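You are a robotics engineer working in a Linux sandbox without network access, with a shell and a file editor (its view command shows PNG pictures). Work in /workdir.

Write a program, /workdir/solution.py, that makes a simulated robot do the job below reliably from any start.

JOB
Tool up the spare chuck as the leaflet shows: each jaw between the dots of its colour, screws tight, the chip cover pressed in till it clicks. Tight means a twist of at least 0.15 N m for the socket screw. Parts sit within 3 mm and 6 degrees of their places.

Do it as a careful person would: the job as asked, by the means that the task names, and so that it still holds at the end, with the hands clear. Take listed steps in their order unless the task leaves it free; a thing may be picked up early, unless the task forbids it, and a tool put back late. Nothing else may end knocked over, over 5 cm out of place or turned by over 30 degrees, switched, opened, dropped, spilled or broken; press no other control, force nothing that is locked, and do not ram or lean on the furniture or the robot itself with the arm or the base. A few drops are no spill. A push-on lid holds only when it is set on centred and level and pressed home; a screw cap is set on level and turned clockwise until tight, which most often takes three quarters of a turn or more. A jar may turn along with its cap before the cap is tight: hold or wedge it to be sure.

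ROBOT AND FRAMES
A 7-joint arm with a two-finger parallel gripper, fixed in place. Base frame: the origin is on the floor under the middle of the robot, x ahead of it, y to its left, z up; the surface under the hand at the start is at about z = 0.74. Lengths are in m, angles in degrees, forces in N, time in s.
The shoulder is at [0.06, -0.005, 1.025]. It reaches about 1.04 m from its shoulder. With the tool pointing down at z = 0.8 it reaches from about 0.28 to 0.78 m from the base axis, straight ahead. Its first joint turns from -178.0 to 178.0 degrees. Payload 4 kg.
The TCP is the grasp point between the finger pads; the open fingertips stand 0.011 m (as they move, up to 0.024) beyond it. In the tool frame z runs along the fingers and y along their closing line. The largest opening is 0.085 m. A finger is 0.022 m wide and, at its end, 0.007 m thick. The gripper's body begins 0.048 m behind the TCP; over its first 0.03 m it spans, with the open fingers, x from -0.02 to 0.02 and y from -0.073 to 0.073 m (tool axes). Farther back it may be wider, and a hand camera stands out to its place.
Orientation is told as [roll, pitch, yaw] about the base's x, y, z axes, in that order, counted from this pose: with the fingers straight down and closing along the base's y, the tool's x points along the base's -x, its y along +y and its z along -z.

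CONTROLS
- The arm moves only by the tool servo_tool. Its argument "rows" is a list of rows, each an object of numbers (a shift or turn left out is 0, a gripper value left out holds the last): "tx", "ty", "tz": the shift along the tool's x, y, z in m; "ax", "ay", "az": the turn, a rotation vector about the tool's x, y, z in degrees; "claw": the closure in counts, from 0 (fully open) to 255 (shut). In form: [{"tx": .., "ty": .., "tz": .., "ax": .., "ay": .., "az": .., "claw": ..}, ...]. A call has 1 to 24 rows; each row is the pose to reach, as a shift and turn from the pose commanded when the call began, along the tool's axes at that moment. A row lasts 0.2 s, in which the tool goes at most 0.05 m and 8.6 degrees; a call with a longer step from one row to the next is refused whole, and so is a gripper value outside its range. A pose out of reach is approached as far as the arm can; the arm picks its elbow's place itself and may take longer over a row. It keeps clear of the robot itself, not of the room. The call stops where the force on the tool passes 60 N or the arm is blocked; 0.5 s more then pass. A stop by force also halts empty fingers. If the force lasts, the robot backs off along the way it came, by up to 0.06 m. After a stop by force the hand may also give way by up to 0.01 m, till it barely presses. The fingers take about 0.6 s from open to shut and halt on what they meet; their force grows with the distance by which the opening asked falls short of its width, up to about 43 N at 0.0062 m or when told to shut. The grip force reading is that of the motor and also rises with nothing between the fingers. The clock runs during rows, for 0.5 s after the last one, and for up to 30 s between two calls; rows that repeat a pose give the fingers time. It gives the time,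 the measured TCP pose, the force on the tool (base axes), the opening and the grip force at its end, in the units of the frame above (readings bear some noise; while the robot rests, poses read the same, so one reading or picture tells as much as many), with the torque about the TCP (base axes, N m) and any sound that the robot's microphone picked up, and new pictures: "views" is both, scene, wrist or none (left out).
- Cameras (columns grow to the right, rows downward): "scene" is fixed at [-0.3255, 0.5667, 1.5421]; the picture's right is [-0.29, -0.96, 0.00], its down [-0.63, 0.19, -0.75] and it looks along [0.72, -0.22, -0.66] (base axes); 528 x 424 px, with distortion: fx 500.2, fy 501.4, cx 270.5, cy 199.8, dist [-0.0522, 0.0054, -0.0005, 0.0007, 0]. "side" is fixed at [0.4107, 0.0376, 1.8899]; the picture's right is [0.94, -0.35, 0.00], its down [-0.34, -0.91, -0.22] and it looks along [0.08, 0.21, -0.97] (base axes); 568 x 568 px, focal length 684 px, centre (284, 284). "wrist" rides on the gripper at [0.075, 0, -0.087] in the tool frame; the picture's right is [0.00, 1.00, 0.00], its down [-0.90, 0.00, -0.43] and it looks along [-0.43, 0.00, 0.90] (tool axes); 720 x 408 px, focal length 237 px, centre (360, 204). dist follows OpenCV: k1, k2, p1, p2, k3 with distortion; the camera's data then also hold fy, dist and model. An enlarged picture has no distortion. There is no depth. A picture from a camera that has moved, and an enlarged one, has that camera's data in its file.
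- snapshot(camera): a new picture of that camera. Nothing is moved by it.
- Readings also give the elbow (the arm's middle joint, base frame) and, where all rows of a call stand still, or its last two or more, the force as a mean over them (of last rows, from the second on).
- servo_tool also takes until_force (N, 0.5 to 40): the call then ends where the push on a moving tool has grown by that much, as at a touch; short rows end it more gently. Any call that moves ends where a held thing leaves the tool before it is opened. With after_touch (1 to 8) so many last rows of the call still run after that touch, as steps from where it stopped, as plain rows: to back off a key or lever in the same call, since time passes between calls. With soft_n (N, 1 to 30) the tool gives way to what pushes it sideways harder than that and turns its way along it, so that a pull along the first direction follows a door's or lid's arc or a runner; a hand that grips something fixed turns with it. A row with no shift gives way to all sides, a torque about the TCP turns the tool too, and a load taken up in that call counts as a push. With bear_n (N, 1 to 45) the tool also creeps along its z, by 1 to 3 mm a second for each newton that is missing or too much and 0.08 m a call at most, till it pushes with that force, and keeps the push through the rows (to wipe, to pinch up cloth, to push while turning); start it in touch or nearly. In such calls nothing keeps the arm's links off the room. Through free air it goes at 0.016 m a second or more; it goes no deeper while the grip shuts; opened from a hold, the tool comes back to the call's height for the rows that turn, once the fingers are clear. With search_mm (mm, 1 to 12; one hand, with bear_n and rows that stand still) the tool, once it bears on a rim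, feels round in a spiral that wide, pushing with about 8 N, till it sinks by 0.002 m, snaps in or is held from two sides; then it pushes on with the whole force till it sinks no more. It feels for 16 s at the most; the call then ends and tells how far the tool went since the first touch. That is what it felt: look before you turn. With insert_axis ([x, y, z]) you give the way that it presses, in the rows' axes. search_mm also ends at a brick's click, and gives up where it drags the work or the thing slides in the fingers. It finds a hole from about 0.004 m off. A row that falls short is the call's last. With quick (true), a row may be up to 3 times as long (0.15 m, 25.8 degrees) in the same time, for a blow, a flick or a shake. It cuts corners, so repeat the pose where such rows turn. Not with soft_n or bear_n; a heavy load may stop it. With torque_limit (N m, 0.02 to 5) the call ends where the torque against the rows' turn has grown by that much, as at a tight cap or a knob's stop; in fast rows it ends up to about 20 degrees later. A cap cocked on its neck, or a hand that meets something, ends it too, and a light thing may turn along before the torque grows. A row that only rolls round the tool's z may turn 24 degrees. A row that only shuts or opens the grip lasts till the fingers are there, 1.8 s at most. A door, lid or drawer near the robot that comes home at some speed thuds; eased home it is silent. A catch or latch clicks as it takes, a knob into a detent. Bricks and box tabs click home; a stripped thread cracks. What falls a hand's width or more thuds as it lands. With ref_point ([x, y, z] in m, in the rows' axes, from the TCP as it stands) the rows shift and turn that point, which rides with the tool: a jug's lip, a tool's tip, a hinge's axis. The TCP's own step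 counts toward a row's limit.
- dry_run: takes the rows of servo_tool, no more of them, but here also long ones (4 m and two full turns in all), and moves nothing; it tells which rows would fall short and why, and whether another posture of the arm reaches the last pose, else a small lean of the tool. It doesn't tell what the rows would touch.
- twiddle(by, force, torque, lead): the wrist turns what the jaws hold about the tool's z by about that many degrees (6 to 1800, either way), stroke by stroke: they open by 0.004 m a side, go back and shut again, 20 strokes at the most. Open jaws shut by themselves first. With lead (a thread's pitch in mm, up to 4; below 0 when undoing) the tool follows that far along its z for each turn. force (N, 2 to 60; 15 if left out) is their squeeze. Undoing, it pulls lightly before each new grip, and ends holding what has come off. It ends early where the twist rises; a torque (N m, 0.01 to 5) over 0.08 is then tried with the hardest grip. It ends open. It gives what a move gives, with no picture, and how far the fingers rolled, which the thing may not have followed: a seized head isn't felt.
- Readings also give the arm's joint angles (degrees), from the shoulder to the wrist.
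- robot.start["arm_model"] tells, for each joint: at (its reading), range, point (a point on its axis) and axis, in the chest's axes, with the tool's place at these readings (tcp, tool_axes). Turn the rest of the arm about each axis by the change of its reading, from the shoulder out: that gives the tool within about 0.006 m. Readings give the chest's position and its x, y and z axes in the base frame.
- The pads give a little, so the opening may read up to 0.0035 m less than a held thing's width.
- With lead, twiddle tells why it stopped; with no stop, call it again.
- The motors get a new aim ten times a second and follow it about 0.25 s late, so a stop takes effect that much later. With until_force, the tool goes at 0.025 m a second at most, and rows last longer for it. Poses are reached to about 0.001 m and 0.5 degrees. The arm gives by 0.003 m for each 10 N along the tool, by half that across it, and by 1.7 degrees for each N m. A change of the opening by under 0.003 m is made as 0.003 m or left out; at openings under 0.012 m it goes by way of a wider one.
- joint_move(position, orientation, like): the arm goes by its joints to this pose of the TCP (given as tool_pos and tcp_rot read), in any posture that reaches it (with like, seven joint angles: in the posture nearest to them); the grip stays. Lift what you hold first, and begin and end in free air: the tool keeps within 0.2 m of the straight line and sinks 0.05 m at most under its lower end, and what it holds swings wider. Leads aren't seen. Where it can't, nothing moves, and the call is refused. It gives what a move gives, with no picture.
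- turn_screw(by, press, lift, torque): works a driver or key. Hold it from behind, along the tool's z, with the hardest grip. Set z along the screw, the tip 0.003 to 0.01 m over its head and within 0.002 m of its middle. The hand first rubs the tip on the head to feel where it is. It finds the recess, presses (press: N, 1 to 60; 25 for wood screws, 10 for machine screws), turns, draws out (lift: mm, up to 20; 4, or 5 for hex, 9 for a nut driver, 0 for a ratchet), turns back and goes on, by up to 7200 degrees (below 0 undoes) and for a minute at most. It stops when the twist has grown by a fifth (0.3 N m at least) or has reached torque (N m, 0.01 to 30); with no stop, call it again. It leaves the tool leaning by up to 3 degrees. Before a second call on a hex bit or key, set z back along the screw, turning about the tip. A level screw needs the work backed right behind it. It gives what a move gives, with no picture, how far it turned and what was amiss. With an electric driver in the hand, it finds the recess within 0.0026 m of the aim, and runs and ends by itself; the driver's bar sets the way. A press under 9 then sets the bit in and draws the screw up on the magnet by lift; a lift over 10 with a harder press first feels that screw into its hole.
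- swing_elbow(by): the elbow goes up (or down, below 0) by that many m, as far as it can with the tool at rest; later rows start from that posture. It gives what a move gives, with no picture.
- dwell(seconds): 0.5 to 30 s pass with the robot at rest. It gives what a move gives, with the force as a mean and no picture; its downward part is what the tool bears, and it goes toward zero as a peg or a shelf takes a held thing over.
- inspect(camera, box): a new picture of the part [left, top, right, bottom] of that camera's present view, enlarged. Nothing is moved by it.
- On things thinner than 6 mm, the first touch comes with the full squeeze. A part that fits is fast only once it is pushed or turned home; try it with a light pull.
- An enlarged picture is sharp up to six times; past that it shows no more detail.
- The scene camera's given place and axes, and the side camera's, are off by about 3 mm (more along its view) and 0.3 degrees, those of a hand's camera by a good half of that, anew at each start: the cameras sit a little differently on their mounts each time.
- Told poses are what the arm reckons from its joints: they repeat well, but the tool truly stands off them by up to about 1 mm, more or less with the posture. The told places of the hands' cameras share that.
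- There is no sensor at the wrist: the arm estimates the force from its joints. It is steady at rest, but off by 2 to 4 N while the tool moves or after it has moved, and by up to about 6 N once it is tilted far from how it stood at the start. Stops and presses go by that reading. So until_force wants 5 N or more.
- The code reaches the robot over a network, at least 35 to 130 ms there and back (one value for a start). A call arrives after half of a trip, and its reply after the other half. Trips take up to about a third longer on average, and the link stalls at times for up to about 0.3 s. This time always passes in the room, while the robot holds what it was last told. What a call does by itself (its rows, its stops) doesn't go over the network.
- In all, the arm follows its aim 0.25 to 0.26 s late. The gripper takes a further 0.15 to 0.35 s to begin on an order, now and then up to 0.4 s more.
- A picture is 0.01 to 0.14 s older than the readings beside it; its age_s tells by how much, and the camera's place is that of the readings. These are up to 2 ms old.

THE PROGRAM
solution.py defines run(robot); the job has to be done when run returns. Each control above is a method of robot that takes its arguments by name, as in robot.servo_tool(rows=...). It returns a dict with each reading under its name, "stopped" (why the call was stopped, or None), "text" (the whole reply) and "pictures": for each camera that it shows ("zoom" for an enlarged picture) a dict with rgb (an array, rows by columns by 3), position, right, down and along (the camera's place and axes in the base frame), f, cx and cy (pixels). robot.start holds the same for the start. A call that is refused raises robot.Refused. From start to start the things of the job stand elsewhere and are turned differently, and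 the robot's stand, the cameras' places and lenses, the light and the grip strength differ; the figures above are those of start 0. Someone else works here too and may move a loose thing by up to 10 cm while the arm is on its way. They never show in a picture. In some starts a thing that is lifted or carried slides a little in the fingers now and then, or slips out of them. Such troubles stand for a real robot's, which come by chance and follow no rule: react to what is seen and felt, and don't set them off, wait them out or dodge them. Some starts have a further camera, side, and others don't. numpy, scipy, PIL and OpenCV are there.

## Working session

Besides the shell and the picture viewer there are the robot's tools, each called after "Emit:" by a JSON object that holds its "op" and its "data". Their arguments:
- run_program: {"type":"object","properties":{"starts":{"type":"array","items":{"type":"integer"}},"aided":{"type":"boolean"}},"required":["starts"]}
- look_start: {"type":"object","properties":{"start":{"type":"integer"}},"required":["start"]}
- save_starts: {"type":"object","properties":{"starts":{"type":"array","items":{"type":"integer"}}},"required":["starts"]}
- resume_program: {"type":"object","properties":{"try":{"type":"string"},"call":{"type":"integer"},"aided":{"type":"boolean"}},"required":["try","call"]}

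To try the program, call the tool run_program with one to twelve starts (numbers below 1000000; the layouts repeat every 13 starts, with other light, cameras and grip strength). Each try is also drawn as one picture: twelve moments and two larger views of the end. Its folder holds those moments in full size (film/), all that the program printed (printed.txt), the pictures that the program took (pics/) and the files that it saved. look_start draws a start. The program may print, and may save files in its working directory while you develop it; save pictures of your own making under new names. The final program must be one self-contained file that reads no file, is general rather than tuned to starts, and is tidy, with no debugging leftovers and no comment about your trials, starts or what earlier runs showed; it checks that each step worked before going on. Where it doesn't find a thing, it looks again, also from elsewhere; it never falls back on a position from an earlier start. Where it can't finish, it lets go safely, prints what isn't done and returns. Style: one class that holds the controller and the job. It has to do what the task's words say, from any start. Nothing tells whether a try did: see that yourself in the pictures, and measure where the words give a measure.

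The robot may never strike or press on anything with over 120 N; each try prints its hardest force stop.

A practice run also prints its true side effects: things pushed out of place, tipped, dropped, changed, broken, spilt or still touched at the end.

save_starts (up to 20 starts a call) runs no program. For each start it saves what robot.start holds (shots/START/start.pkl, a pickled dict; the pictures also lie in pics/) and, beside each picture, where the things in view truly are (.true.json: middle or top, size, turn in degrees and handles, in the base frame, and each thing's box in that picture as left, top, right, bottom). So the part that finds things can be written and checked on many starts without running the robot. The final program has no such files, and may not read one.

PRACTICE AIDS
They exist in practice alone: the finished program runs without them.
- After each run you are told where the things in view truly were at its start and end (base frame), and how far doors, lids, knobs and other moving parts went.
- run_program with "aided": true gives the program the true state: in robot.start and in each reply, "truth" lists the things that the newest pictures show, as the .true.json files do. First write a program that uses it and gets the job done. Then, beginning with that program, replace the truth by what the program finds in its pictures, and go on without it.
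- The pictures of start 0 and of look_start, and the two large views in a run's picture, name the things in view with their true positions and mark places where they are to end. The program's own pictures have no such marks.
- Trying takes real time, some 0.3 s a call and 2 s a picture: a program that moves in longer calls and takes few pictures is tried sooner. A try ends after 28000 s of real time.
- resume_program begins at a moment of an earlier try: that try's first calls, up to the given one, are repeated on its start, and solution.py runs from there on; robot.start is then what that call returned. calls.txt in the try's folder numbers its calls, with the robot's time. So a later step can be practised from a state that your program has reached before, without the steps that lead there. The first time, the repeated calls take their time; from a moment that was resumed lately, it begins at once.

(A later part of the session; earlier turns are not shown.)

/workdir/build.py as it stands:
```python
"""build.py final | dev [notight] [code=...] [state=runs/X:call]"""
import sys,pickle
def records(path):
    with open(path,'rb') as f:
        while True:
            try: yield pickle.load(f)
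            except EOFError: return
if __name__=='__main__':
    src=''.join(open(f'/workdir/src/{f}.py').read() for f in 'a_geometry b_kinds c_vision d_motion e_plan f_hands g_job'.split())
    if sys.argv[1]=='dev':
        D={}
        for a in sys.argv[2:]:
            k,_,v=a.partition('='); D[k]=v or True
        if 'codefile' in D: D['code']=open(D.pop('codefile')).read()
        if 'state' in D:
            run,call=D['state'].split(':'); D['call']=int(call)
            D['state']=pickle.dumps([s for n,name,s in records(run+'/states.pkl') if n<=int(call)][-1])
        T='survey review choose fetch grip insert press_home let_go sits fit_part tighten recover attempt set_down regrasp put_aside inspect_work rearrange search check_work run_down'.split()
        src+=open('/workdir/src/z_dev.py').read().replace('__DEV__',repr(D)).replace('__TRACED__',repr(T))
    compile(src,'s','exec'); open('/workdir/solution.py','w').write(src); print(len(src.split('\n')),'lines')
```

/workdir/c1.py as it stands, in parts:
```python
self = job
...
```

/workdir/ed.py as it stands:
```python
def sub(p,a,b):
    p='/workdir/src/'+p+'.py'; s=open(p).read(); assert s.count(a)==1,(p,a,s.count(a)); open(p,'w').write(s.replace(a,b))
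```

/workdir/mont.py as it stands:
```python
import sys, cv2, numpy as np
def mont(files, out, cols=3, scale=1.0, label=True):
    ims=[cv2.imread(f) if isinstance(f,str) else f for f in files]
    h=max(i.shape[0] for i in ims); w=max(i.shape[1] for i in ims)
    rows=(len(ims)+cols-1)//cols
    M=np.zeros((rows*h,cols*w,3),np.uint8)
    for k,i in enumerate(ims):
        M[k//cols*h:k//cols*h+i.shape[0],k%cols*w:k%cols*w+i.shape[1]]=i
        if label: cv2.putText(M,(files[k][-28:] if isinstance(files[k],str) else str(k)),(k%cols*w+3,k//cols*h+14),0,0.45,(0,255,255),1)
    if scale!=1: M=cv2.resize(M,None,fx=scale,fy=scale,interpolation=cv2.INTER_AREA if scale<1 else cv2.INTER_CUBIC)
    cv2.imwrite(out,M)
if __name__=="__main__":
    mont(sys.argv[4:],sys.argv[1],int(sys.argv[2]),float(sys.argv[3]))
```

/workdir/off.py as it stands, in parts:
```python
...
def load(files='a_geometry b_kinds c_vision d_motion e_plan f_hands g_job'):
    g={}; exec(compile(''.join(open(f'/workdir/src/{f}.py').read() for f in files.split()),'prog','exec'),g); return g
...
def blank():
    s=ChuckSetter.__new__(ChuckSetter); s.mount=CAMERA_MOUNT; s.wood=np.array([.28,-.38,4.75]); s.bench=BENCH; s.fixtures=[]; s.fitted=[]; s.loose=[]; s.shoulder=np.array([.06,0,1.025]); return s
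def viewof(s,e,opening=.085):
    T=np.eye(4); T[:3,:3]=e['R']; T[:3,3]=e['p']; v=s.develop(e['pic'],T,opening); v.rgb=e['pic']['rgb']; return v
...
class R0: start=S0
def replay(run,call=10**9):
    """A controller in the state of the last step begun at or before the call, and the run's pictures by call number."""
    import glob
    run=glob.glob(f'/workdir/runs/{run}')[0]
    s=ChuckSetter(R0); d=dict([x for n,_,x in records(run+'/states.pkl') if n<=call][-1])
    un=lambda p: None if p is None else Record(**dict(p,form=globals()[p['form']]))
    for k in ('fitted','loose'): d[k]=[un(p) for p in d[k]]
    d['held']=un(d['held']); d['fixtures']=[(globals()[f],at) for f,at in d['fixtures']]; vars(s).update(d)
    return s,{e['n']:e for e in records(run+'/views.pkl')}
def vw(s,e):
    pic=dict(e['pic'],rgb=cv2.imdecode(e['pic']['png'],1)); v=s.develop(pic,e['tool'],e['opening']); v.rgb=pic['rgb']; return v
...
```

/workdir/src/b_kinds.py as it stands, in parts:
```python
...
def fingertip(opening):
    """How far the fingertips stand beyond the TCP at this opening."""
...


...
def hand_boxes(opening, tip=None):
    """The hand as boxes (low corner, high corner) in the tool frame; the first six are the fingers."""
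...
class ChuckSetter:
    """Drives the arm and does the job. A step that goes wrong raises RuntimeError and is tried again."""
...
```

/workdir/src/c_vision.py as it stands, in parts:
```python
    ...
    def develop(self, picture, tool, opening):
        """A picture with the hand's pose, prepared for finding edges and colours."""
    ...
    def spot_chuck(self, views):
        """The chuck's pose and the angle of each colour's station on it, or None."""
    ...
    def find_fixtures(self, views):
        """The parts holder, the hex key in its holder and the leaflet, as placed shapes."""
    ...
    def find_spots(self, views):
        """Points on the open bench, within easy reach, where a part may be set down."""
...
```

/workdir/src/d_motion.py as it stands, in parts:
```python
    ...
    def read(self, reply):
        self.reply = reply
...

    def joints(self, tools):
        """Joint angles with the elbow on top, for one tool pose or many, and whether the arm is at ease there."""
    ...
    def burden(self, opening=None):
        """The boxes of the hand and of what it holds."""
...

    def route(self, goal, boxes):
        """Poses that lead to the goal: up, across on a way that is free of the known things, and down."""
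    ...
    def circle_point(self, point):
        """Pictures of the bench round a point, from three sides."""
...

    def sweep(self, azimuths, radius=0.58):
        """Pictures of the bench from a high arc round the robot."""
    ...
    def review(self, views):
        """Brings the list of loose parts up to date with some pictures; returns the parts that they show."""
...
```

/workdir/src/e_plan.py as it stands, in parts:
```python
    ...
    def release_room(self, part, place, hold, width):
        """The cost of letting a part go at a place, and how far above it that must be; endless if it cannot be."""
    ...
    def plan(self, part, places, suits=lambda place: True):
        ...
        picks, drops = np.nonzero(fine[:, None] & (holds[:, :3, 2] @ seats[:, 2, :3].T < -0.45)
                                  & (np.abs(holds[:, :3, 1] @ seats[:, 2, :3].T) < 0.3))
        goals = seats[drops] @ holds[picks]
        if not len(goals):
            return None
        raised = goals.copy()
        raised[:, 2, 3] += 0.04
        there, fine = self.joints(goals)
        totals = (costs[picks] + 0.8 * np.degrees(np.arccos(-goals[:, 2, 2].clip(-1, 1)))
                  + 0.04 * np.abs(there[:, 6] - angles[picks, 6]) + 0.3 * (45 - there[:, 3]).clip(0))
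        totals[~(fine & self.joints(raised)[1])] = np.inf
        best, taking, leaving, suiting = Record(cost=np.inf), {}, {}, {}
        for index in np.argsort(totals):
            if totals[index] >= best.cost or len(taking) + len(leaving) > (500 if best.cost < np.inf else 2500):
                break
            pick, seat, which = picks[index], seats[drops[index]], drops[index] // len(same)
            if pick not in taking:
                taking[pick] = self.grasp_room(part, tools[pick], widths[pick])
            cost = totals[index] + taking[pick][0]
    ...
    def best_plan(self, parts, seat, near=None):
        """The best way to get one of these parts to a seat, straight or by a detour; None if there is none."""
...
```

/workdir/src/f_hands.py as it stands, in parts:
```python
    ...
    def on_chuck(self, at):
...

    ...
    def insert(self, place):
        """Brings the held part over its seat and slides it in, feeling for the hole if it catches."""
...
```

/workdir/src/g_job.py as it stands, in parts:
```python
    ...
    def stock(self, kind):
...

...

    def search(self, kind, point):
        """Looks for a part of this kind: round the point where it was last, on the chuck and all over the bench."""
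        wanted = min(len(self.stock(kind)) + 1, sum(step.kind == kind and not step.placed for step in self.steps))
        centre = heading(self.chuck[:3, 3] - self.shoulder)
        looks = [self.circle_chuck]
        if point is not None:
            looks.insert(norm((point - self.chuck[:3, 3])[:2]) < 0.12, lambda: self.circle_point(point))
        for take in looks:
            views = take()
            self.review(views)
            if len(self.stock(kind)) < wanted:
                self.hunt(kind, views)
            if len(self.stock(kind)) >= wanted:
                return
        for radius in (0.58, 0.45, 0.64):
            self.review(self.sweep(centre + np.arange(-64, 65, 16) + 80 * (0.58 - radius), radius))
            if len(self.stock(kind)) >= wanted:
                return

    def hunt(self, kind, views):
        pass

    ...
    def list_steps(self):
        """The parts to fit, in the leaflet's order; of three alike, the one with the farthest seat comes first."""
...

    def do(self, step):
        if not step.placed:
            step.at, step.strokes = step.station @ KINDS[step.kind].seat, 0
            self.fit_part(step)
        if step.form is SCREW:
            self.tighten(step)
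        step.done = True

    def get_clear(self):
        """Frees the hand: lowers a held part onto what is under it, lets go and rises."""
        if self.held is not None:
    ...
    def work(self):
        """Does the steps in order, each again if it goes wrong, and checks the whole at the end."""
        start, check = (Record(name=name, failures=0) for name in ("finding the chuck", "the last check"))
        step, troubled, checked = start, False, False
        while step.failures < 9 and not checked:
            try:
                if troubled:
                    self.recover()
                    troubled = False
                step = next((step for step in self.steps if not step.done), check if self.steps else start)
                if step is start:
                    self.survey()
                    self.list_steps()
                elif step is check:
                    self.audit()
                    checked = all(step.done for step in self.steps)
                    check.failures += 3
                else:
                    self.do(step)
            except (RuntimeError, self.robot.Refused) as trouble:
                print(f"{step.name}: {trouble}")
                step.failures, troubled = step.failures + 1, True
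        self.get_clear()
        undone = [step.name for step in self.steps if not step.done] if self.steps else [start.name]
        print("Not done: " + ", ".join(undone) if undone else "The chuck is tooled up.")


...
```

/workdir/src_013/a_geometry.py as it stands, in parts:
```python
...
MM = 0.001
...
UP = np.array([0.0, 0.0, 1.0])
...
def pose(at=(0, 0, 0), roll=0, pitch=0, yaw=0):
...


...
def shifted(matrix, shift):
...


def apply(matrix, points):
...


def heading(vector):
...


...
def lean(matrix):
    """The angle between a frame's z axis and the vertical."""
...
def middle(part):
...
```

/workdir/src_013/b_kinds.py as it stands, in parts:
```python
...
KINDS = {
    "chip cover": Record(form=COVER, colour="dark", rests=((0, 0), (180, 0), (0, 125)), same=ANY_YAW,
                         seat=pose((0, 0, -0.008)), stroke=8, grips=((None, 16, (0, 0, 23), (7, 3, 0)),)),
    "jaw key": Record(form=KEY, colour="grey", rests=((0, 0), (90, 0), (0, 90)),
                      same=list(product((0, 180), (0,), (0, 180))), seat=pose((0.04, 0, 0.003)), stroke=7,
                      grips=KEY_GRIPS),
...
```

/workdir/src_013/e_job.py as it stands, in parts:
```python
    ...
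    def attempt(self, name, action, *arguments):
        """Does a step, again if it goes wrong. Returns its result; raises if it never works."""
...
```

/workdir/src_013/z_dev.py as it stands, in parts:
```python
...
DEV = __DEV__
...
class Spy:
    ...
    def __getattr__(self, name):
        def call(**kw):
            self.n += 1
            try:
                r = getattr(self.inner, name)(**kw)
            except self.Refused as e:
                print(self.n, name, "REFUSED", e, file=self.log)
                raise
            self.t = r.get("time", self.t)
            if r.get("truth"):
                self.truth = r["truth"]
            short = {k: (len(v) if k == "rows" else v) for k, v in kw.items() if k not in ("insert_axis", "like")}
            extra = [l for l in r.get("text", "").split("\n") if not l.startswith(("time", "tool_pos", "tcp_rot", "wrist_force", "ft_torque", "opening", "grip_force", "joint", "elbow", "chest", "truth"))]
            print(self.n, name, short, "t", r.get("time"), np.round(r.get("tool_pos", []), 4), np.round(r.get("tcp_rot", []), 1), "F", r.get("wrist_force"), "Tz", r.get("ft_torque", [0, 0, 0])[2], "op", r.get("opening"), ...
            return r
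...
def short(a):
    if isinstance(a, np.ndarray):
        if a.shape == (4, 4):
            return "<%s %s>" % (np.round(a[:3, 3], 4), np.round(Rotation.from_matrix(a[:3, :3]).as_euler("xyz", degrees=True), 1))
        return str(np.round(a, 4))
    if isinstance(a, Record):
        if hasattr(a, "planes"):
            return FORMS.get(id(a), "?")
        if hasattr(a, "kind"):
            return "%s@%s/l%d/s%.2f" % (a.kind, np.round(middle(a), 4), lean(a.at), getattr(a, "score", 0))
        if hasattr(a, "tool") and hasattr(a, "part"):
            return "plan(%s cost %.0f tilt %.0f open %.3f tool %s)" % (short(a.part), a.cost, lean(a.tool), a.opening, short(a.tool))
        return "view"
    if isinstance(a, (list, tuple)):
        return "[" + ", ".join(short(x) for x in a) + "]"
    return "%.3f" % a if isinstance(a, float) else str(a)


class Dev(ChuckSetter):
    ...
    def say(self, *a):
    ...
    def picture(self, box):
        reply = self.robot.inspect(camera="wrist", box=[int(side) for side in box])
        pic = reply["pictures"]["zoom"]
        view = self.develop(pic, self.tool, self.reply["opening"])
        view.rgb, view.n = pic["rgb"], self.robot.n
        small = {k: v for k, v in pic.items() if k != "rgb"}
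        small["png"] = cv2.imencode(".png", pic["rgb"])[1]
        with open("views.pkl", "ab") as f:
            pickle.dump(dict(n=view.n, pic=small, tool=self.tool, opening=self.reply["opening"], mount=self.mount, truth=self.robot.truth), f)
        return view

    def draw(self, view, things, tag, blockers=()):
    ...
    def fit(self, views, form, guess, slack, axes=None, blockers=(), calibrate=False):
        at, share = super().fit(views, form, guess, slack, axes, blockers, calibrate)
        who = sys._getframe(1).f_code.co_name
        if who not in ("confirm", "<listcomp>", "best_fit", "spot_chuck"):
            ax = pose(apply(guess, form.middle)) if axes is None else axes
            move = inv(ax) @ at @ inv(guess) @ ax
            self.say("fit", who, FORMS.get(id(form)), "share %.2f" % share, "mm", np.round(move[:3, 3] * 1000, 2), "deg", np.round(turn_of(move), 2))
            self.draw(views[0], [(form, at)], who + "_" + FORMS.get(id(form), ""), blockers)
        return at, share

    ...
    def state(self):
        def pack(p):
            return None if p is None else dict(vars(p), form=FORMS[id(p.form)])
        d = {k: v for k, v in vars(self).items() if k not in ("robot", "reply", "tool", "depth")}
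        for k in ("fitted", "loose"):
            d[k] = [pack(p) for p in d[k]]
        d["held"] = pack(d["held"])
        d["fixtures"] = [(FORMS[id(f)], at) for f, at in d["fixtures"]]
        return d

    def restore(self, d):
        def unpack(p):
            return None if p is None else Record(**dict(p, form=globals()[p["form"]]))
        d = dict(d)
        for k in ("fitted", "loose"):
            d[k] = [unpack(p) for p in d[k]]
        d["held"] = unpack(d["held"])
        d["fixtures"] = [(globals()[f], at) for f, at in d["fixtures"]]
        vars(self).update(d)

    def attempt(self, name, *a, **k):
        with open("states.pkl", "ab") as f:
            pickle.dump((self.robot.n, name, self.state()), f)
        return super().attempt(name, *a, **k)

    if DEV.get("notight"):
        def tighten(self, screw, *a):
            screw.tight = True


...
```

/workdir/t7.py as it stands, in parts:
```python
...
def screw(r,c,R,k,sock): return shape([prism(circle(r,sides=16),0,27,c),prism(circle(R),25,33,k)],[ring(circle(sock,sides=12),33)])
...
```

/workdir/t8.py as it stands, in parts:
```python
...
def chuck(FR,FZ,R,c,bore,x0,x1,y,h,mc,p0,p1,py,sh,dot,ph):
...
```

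```bash
cd /workdir && python3 - <<'E'
from ed import sub
sub('z_dev','''"op", r.get("opening"), ''','''"op", r.get("opening"), "g", r.get("grip_force"), ''')
sub('z_dev','''if name != "inspect" else "", file''','''if name != "inspect" else "", "q", np.round(r.get("joint angles", [])).astype(int), file''')
sub('z_dev','''mount=self.mount, truth=self.robot.truth), f)''','''mount=self.mount, truth=self.robot.truth,
                             who=[fr.name for fr in traceback.extract_stack() if fr.name != "outer"][-6:-1], state=self.state()), f)''')
sub('z_dev','''("robot", "reply", "tool", "depth")}
        for k in ("fitted", "loose"):''','''("robot", "reply", "tool", "depth", "bare_views")}
        d["bare"] = [v.n for v in self.bare_views]
        for k in ("steps", "loose"):''')
sub('z_dev','''        for k in ("fitted", "loose"):
            d[k] = [unpack''','''        d.pop("bare")
        for k in ("steps", "loose"):
            d[k] = [unpack''')
sub('z_dev','''        vars(self).update(d)
''','''        vars(self).update(d)
        for e in pickle.loads(DEV["bare"]) if DEV.get("bare") else []:
            self.bare_views.append(self.develop(dict(e["pic"], rgb=cv2.imdecode(e["pic"]["png"], 1)), e["tool"], e["opening"]))
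            self.bare_views[-1].n = e["n"]
''')
sub('z_dev','''    def attempt(self, name, *a, **k):
        with open("states.pkl", "ab") as f:
            pickle.dump((self.robot.n, name, self.state()), f)
        return super().attempt(name, *a, **k)
''','''    def do(self, step):
        with open("states.pkl", "ab") as f:
            pickle.dump((self.robot.n, step.name, self.state()), f)
        return super().do(step)

    def colour_share(self, *a):
        share = super().colour_share(*a)
        self.say("colour %.2f" % share)
        return share
''')
sub('z_dev','''        if hasattr(a, "kind"):
''','''        if hasattr(a, "name"):
            return a.name
        if hasattr(a, "kind"):
''')
sub('z_dev','''            screw.tight = True''','''            pass''')
sub('z_dev','''            self.draw(views[0], [(form, at)]''','''            if who != "hunt": self.draw(views[0], [(form, at)]''')
s=open('build.py').read()
s=s.replace("""            D['state']=pickle.dumps([s for n,name,s in records(run+'/states.pkl') if n<=int(call)][-1])
""","""            st=[s for n,name,s in records(run+'/states.pkl') if n<=int(call)][-1]; D['state']=pickle.dumps(st)
            if 'bare' in D:
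                import cv2
                B=[e for e in records((run if D['bare'] is True else D['bare'])+'/views.pkl') if e['n'] in st['bare']]
                D['bare']=pickle.dumps([dict(n=e['n'],tool=e['tool'],opening=e['opening'],pic=dict(e['pic'],png=cv2.imencode('.jpg',cv2.imdecode(e['pic']['png'],1),[1,96])[1])) for e in B])
""")
s=s.replace("T='survey review choose fetch grip insert press_home let_go sits fit_part tighten recover attempt set_down regrasp put_aside inspect_work rearrange search check_work run_down'","T='survey review choose grip insert press_home let_go sits do tighten recover set_down search audit hunt head_stands twist_at shows'")
open('build.py','w').write(s)
s=open('off.py').read()
s=s.replace("s.fitted=[];","s.steps=[];")
s=s.replace("""    s=ChuckSetter(R0); d=dict([x for n,_,x in records(run+'/states.pkl') if n<=call][-1])
""","""    return restore([x for n,_,x in records(run+'/states.pkl') if n<=call][-1]),{e['n']:e for e in records(run+'/views.pkl')}
def restore(d):
    s=ChuckSetter(R0); d=dict(d)
""").replace("for k in ('fitted','loose'): d[k]","for k in ('steps','loose'): d[k]").replace("    return s,{e['n']:e for e in records(run+'/views.pkl')}\ndef vw","    return s\ndef vw")
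open('off.py','w').write(s)
E
cat > t10.py <<'E'
# planner offline on the recorded surveys
from off import *
for st in map(int,sys.argv[1:]):
    L=pickle.load(open(f'runs/007_start{st}/log.pkl','rb')); s=ChuckSetter(R0); t0=time.time()
    V=[viewof(s,e) for e in L if e['tag']=='survey']; th=L[-1]['things']
    s.chuck,s.stations=s.spot_chuck(V); s.fixtures=s.find_fixtures(V); s.review(V); s.spots=s.find_spots(V); s.list_steps()
    print(st,st%13,'chuck',s.chuck[:2,3],len(s.loose),'parts',len(s.spots),'spots',round(time.time()-t0,1))
    s.tool=V[3].tool; s.reply=dict(s.reply); s.reply['joint angles']=s.joints(s.tool)[0][0]
    for step in s.steps:
      kind,seat=step.kind,step.at
      for hop in range(4):
        t0=time.time()
        parts=[p for p in s.loose if p.kind==kind]
        pl=s.best_plan(parts,seat); t1=time.time()
        if not pl: print('   NO PLAN',kind,[(middle(p),round(lean(p.at))) for p in parts],round(t1-t0,1)); break
        hold=inv(pl.tool)@pl.part.at; goal=pl.place@inv(hold); direct=s.on_chuck(pl.place); drop=s.release_room(pl.part,pl.place,hold,pl.width)[1]
        try:
            s.route(pl.tool@pose((0,0,-.08)),hand_boxes(pl.opening)); s.tool=shifted(pl.tool,.035*UP); s.reply['joint angles']=s.joints(s.tool)[0][0]
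            s.loose=[p for p in s.loose if p is not pl.part]; pl.part.hold=hold; s.held=pl.part; s.reply['opening']=pl.width
            s.route(shifted(goal,(KINDS[kind].stroke*MM+.018)*UP),s.burden()); r=''
        except RuntimeError as e: r=str(e)
        sp=apply(hold,pl.spot)*1000; sp[2]=fingertip(pl.width)*1000-sp[2]
        if pl.cost>30 or r or t1-t0>3 or not direct: print('   %-10s %s lean %2d cost %3d tilt %2d/%2d w %.3f op %.3f x %.1f d %.1f drop %d cpu %.1f+%.1f %s'%(kind,middle(pl.part),lean(pl.part.at),pl.cost,lean(pl.tool),lean(goal),pl.width,pl.opening,sp[0],sp[2],drop*1000,t1-t0,time.time()-t1,r),'' if direct else 'DETOUR %s lean %d'%(pl.place[:3,3],lean(pl.place)))
        s.held=None; s.loose=[p for p in s.loose if p is not pl.part]; pl.part.at=pl.place; s.tool=shifted(goal,.1*UP); s.reply['joint angles']=s.joints(s.tool)[0][0]
        if direct: step.placed=True; break
        s.loose.append(pl.part)
E
export OMP_NUM_THREADS=1; (python3 t10.py 101 102 103 104 105 106 > o1.txt 2>&1 &  python3 t10.py 107 108 109 110 111 112 > o2.txt 2>&1; wait); cat o1.txt o2.txt | cut -c1-190
```

```text
101 10 chuck [0.642 0.218] 13 parts 40 spots 7.2
   screw      [0.525 0.121 0.746] lean 83 cost 137 tilt 21/61 w 0.014 op 0.026 x -3.5 d 3.1 drop 0 cpu 0.5+0.3  
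102 11 chuck [0.536 0.324] 13 parts 31 spots 4.6
   jaw key    [0.422 0.302 0.748] lean  0 cost  75 tilt  7/ 7 w 0.012 op 0.024 x -4.8 d 2.7 drop 0 cpu 1.6+0.1  
   screw      [0.458 0.138 0.746] lean 83 cost  94 tilt 42/41 w 0.014 op 0.026 x 4.8 d 2.4 drop 3 cpu 1.0+0.1  
   stop post  [0.555 0.458 0.748] lean 89 cost   5 tilt  0/ 0 w 0.016 op 0.028 x -0.0 d 6.6 drop 0 cpu 0.4+0.0  DETOUR [0.332 0.352 0.748] lean 89
   stop post  [0.332 0.378 0.748] lean 89 cost  82 tilt 31/57 w 0.016 op 0.028 x 5.1 d 4.1 drop 0 cpu 0.1+0.1  
103 12 chuck [0.609 0.184] 13 parts 41 spots 5.1
   screw      [0.751 0.082 0.746] lean 83 cost   9 tilt  0/ 0 w 0.014 op 0.026 x -0.0 d 5.7 drop 0 cpu 1.3+0.0  DETOUR [ 0.592 -0.002  0.744] lean 83
   screw      [ 0.58  -0.014  0.746] lean 83 cost 120 tilt 21/60 w 0.014 op 0.026 x 3.5 d 3.1 drop 6 cpu 0.8+0.1  
   stop post  [ 0.864 -0.164  0.765] lean  0 cost  31 tilt 21/21 w 0.016 op 0.028 x 0.7 d 12.7 drop 0 cpu 0.2+0.1  
104 0 chuck [0.501 0.36 ] 13 parts 33 spots 5.3
   yellow jaw [0.289 0.731 0.758] lean  0 cost  27 tilt 13/13 w 0.024 op 0.036 x 0.5 d 7.1 drop 0 cpu 0.2+0.0  DETOUR [0.105 0.612 0.74 ] lean 0
   screw      [0.394 0.215 0.746] lean 83 cost  92 tilt 42/41 w 0.014 op 0.026 x 4.8 d 2.4 drop 3 cpu 0.6+0.2  
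   screw      [0.483 0.232 0.746] lean 83 cost  55 tilt 13/13 w 0.014 op 0.026 x -0.0 d 3.1 drop 0 cpu 1.1+0.1  DETOUR [0.385 0.518 0.744] lean 83
   screw      [0.373 0.53  0.746] lean 83 cost 106 tilt 31/51 w 0.014 op 0.026 x 4.0 d 2.5 drop 3 cpu 1.1+0.2  
105 1 chuck [ 0.51  -0.251] 13 parts 32 spots 5.5
   screw      [ 0.463 -0.385  0.746] lean 83 cost 106 tilt 31/51 w 0.014 op 0.026 x -4.0 d 2.5 drop 0 cpu 1.1+0.3  
   NO PLAN stop post [] 0.0
106 2 chuck [0.362 0.432] 13 parts 35 spots 5.7
   jaw key    [0.407 0.533 0.748] lean  0 cost  31 tilt  0/ 0 w 0.020 op 0.032 x -6.2 d 4.2 drop 0 cpu 0.3+0.1  
   screw      [0.366 0.266 0.746] lean 83 cost 100 tilt 42/41 w 0.014 op 0.026 x -4.8 d 2.4 drop 0 cpu 1.2+0.2  
107 3 chuck [0.501 0.361] 15 parts 23 spots 7.1
   screw      [0.447 0.19  0.746] lean 83 cost  95 tilt 42/40 w 0.014 op 0.026 x 4.8 d 2.4 drop 3 cpu 0.8+0.1  
108 4 chuck [ 0.51  -0.197] 13 parts 35 spots 6.4
109 5 chuck [0.573 0.289] 13 parts 40 spots 5.8
   jaw key    [0.566 0.566 0.748] lean  0 cost  42 tilt 13/14 w 0.020 op 0.032 x -0.8 d 2.4 drop 0 cpu 0.2+0.1  
   screw      [0.589 0.082 0.746] lean 83 cost 119 tilt 21/60 w 0.014 op 0.026 x 0.6 d 2.0 drop 3 cpu 0.7+0.1  
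110 6 chuck [ 0.509 -0.201] 15 parts 33 spots 5.3
   screw      [ 0.417 -0.304  0.746] lean 83 cost 112 tilt 31/51 w 0.014 op 0.026 x 4.0 d 2.5 drop 3 cpu 0.4+0.2  
   stop post  [ 0.602 -0.331  0.748] lean 89 cost  15 tilt  0/ 0 w 0.016 op 0.028 x 0.0 d 6.6 drop 0 cpu 1.3+0.2  DETOUR [ 0.296 -0.534  0.748] lean 89
   stop post  [ 0.314 -0.516  0.748] lean 89 cost  88 tilt 31/57 w 0.016 op 0.028 x 3.3 d 3.0 drop 0 cpu 0.1+0.1  
111 7 chuck [0.644 0.218] 13 parts 37 spots 4.8
   screw      [0.515 0.062 0.746] lean 83 cost  66 tilt  0/ 0 w 0.014 op 0.026 x 8.5 d 5.5 drop 0 cpu 0.7+0.0  DETOUR [0.4   0.225 0.744] lean 83
   screw      [0.4   0.241 0.746] lean 83 cost  93 tilt 42/40 w 0.014 op 0.026 x 4.8 d 2.4 drop 3 cpu 0.7+0.1  
112 8 chuck [ 0.658 -0.202] 13 parts 37 spots 5.7
   jaw key    [ 0.729 -0.109  0.748] lean  0 cost  34 tilt  0/ 0 w 0.020 op 0.032 x -6.2 d 4.2 drop 0 cpu 2.7+0.1  
   jaw key    [ 0.796 -0.147  0.748] lean  0 cost  58 tilt  6/ 6 w 0.012 op 0.024 x 3.9 d 2.6 drop 0 cpu 2.3+0.1  
   jaw key    [ 0.661 -0.092  0.748] lean  0 cost  90 tilt  7/ 7 w 0.020 op 0.026 x -8.1 d 3.7 drop 0 cpu 1.9+0.1  
   screw      [ 0.51  -0.353  0.746] lean 83 cost 119 tilt 21/60 w 0.014 op 0.026 x 0.6 d 2.0 drop 3 cpu 0.8+0.1  
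```

```bash
cd /workdir && python3 - <<'E'
from ed import sub
sub('e_plan','''        totals = (costs[picks] + 0.8 * np.degrees(np.arccos(-goals[:, 2, 2].clip(-1, 1)))
                  + 0.04 * np.abs(there[:, 6] - angles[picks, 6]) + 0.3 * (45 - there[:, 3]).clip(0))
''','''        tilts = np.degrees(np.arccos(-goals[:, 2, 2].clip(-1, 1)))
        totals = (costs[picks] + 0.8 * tilts + 1.5 * (tilts - 44).clip(0)
                  + 0.04 * np.abs(there[:, 6] - angles[picks, 6]) + 0.3 * (45 - there[:, 3]).clip(0))
''')
s=open('src/g_job.py').read()
a=s.index('    def search('); b=s.index('    def hunt(')
s=s[:a]+'''    def lacking(self, kind):
        """How many parts of a kind are still needed beyond those whose place is known."""
        return sum(step.kind == kind and not step.placed for step in self.steps) - len(self.stock(kind))

    def comb(self, enough):
        """Sweeps the bench again, on one arc after another, until enough is found."""
        centre = heading(self.chuck[:3, 3] - self.shoulder)
        for radius in (0.5, 0.62, 0.42):
            if not enough():
                self.review(self.sweep(centre + np.arange(-64, 65, 16) + 80 * (0.58 - radius), radius))

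    def search(self, kind, point):
        """Looks for a part of this kind: round the point where it was last, on the chuck and all over the bench."""
        target = max(0, self.lacking(kind) - 1)
        looks = [self.circle_chuck]
        if point is not None:
            looks.insert(int(norm((point - self.chuck[:3, 3])[:2]) < 0.12), lambda: self.circle_point(point))
        for take in looks:
            views = take()
            self.review(views)
            if self.lacking(kind) > target:
                self.hunt(kind, views)
            if self.lacking(kind) <= target:
                return
        self.comb(lambda: self.lacking(kind) <= target)

'''+s[b:]
s=s.replace('''                    self.list_steps()
''','''                    self.list_steps()
                    self.comb(lambda: max(map(self.lacking, KINDS)) <= 0)
''')
open('src/g_job.py','w').write(s)
E
cat fails.py; python3 build.py dev
```

```text
import sys,glob,re
for d in sorted(glob.glob(f'/workdir/runs/{sys.argv[1]}*'),key=lambda d:int(d.split('start')[1].split('_')[0])):
    try: L=open(d+'/out.txt').read().split('\n')
    except FileNotFoundError: continue
    out=[]; last=None
    for l in L:
        if l[:4].strip().isdigit(): last=l[:4].strip()
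        elif l and not l.startswith((' ','Trace')):
            if out and out[-1][1]==l[:90]: out[-1][0]+=','+last
            else: out.append([last,l[:90]])
    T=open(d+'/trace.txt').read()
    print(d.split('/')[-1],'searches',[l.split()[0] for l in T.split('\n') if 'search_mm' in l])
    for n,l in out: print('    ',n,l)
1636 lines
```

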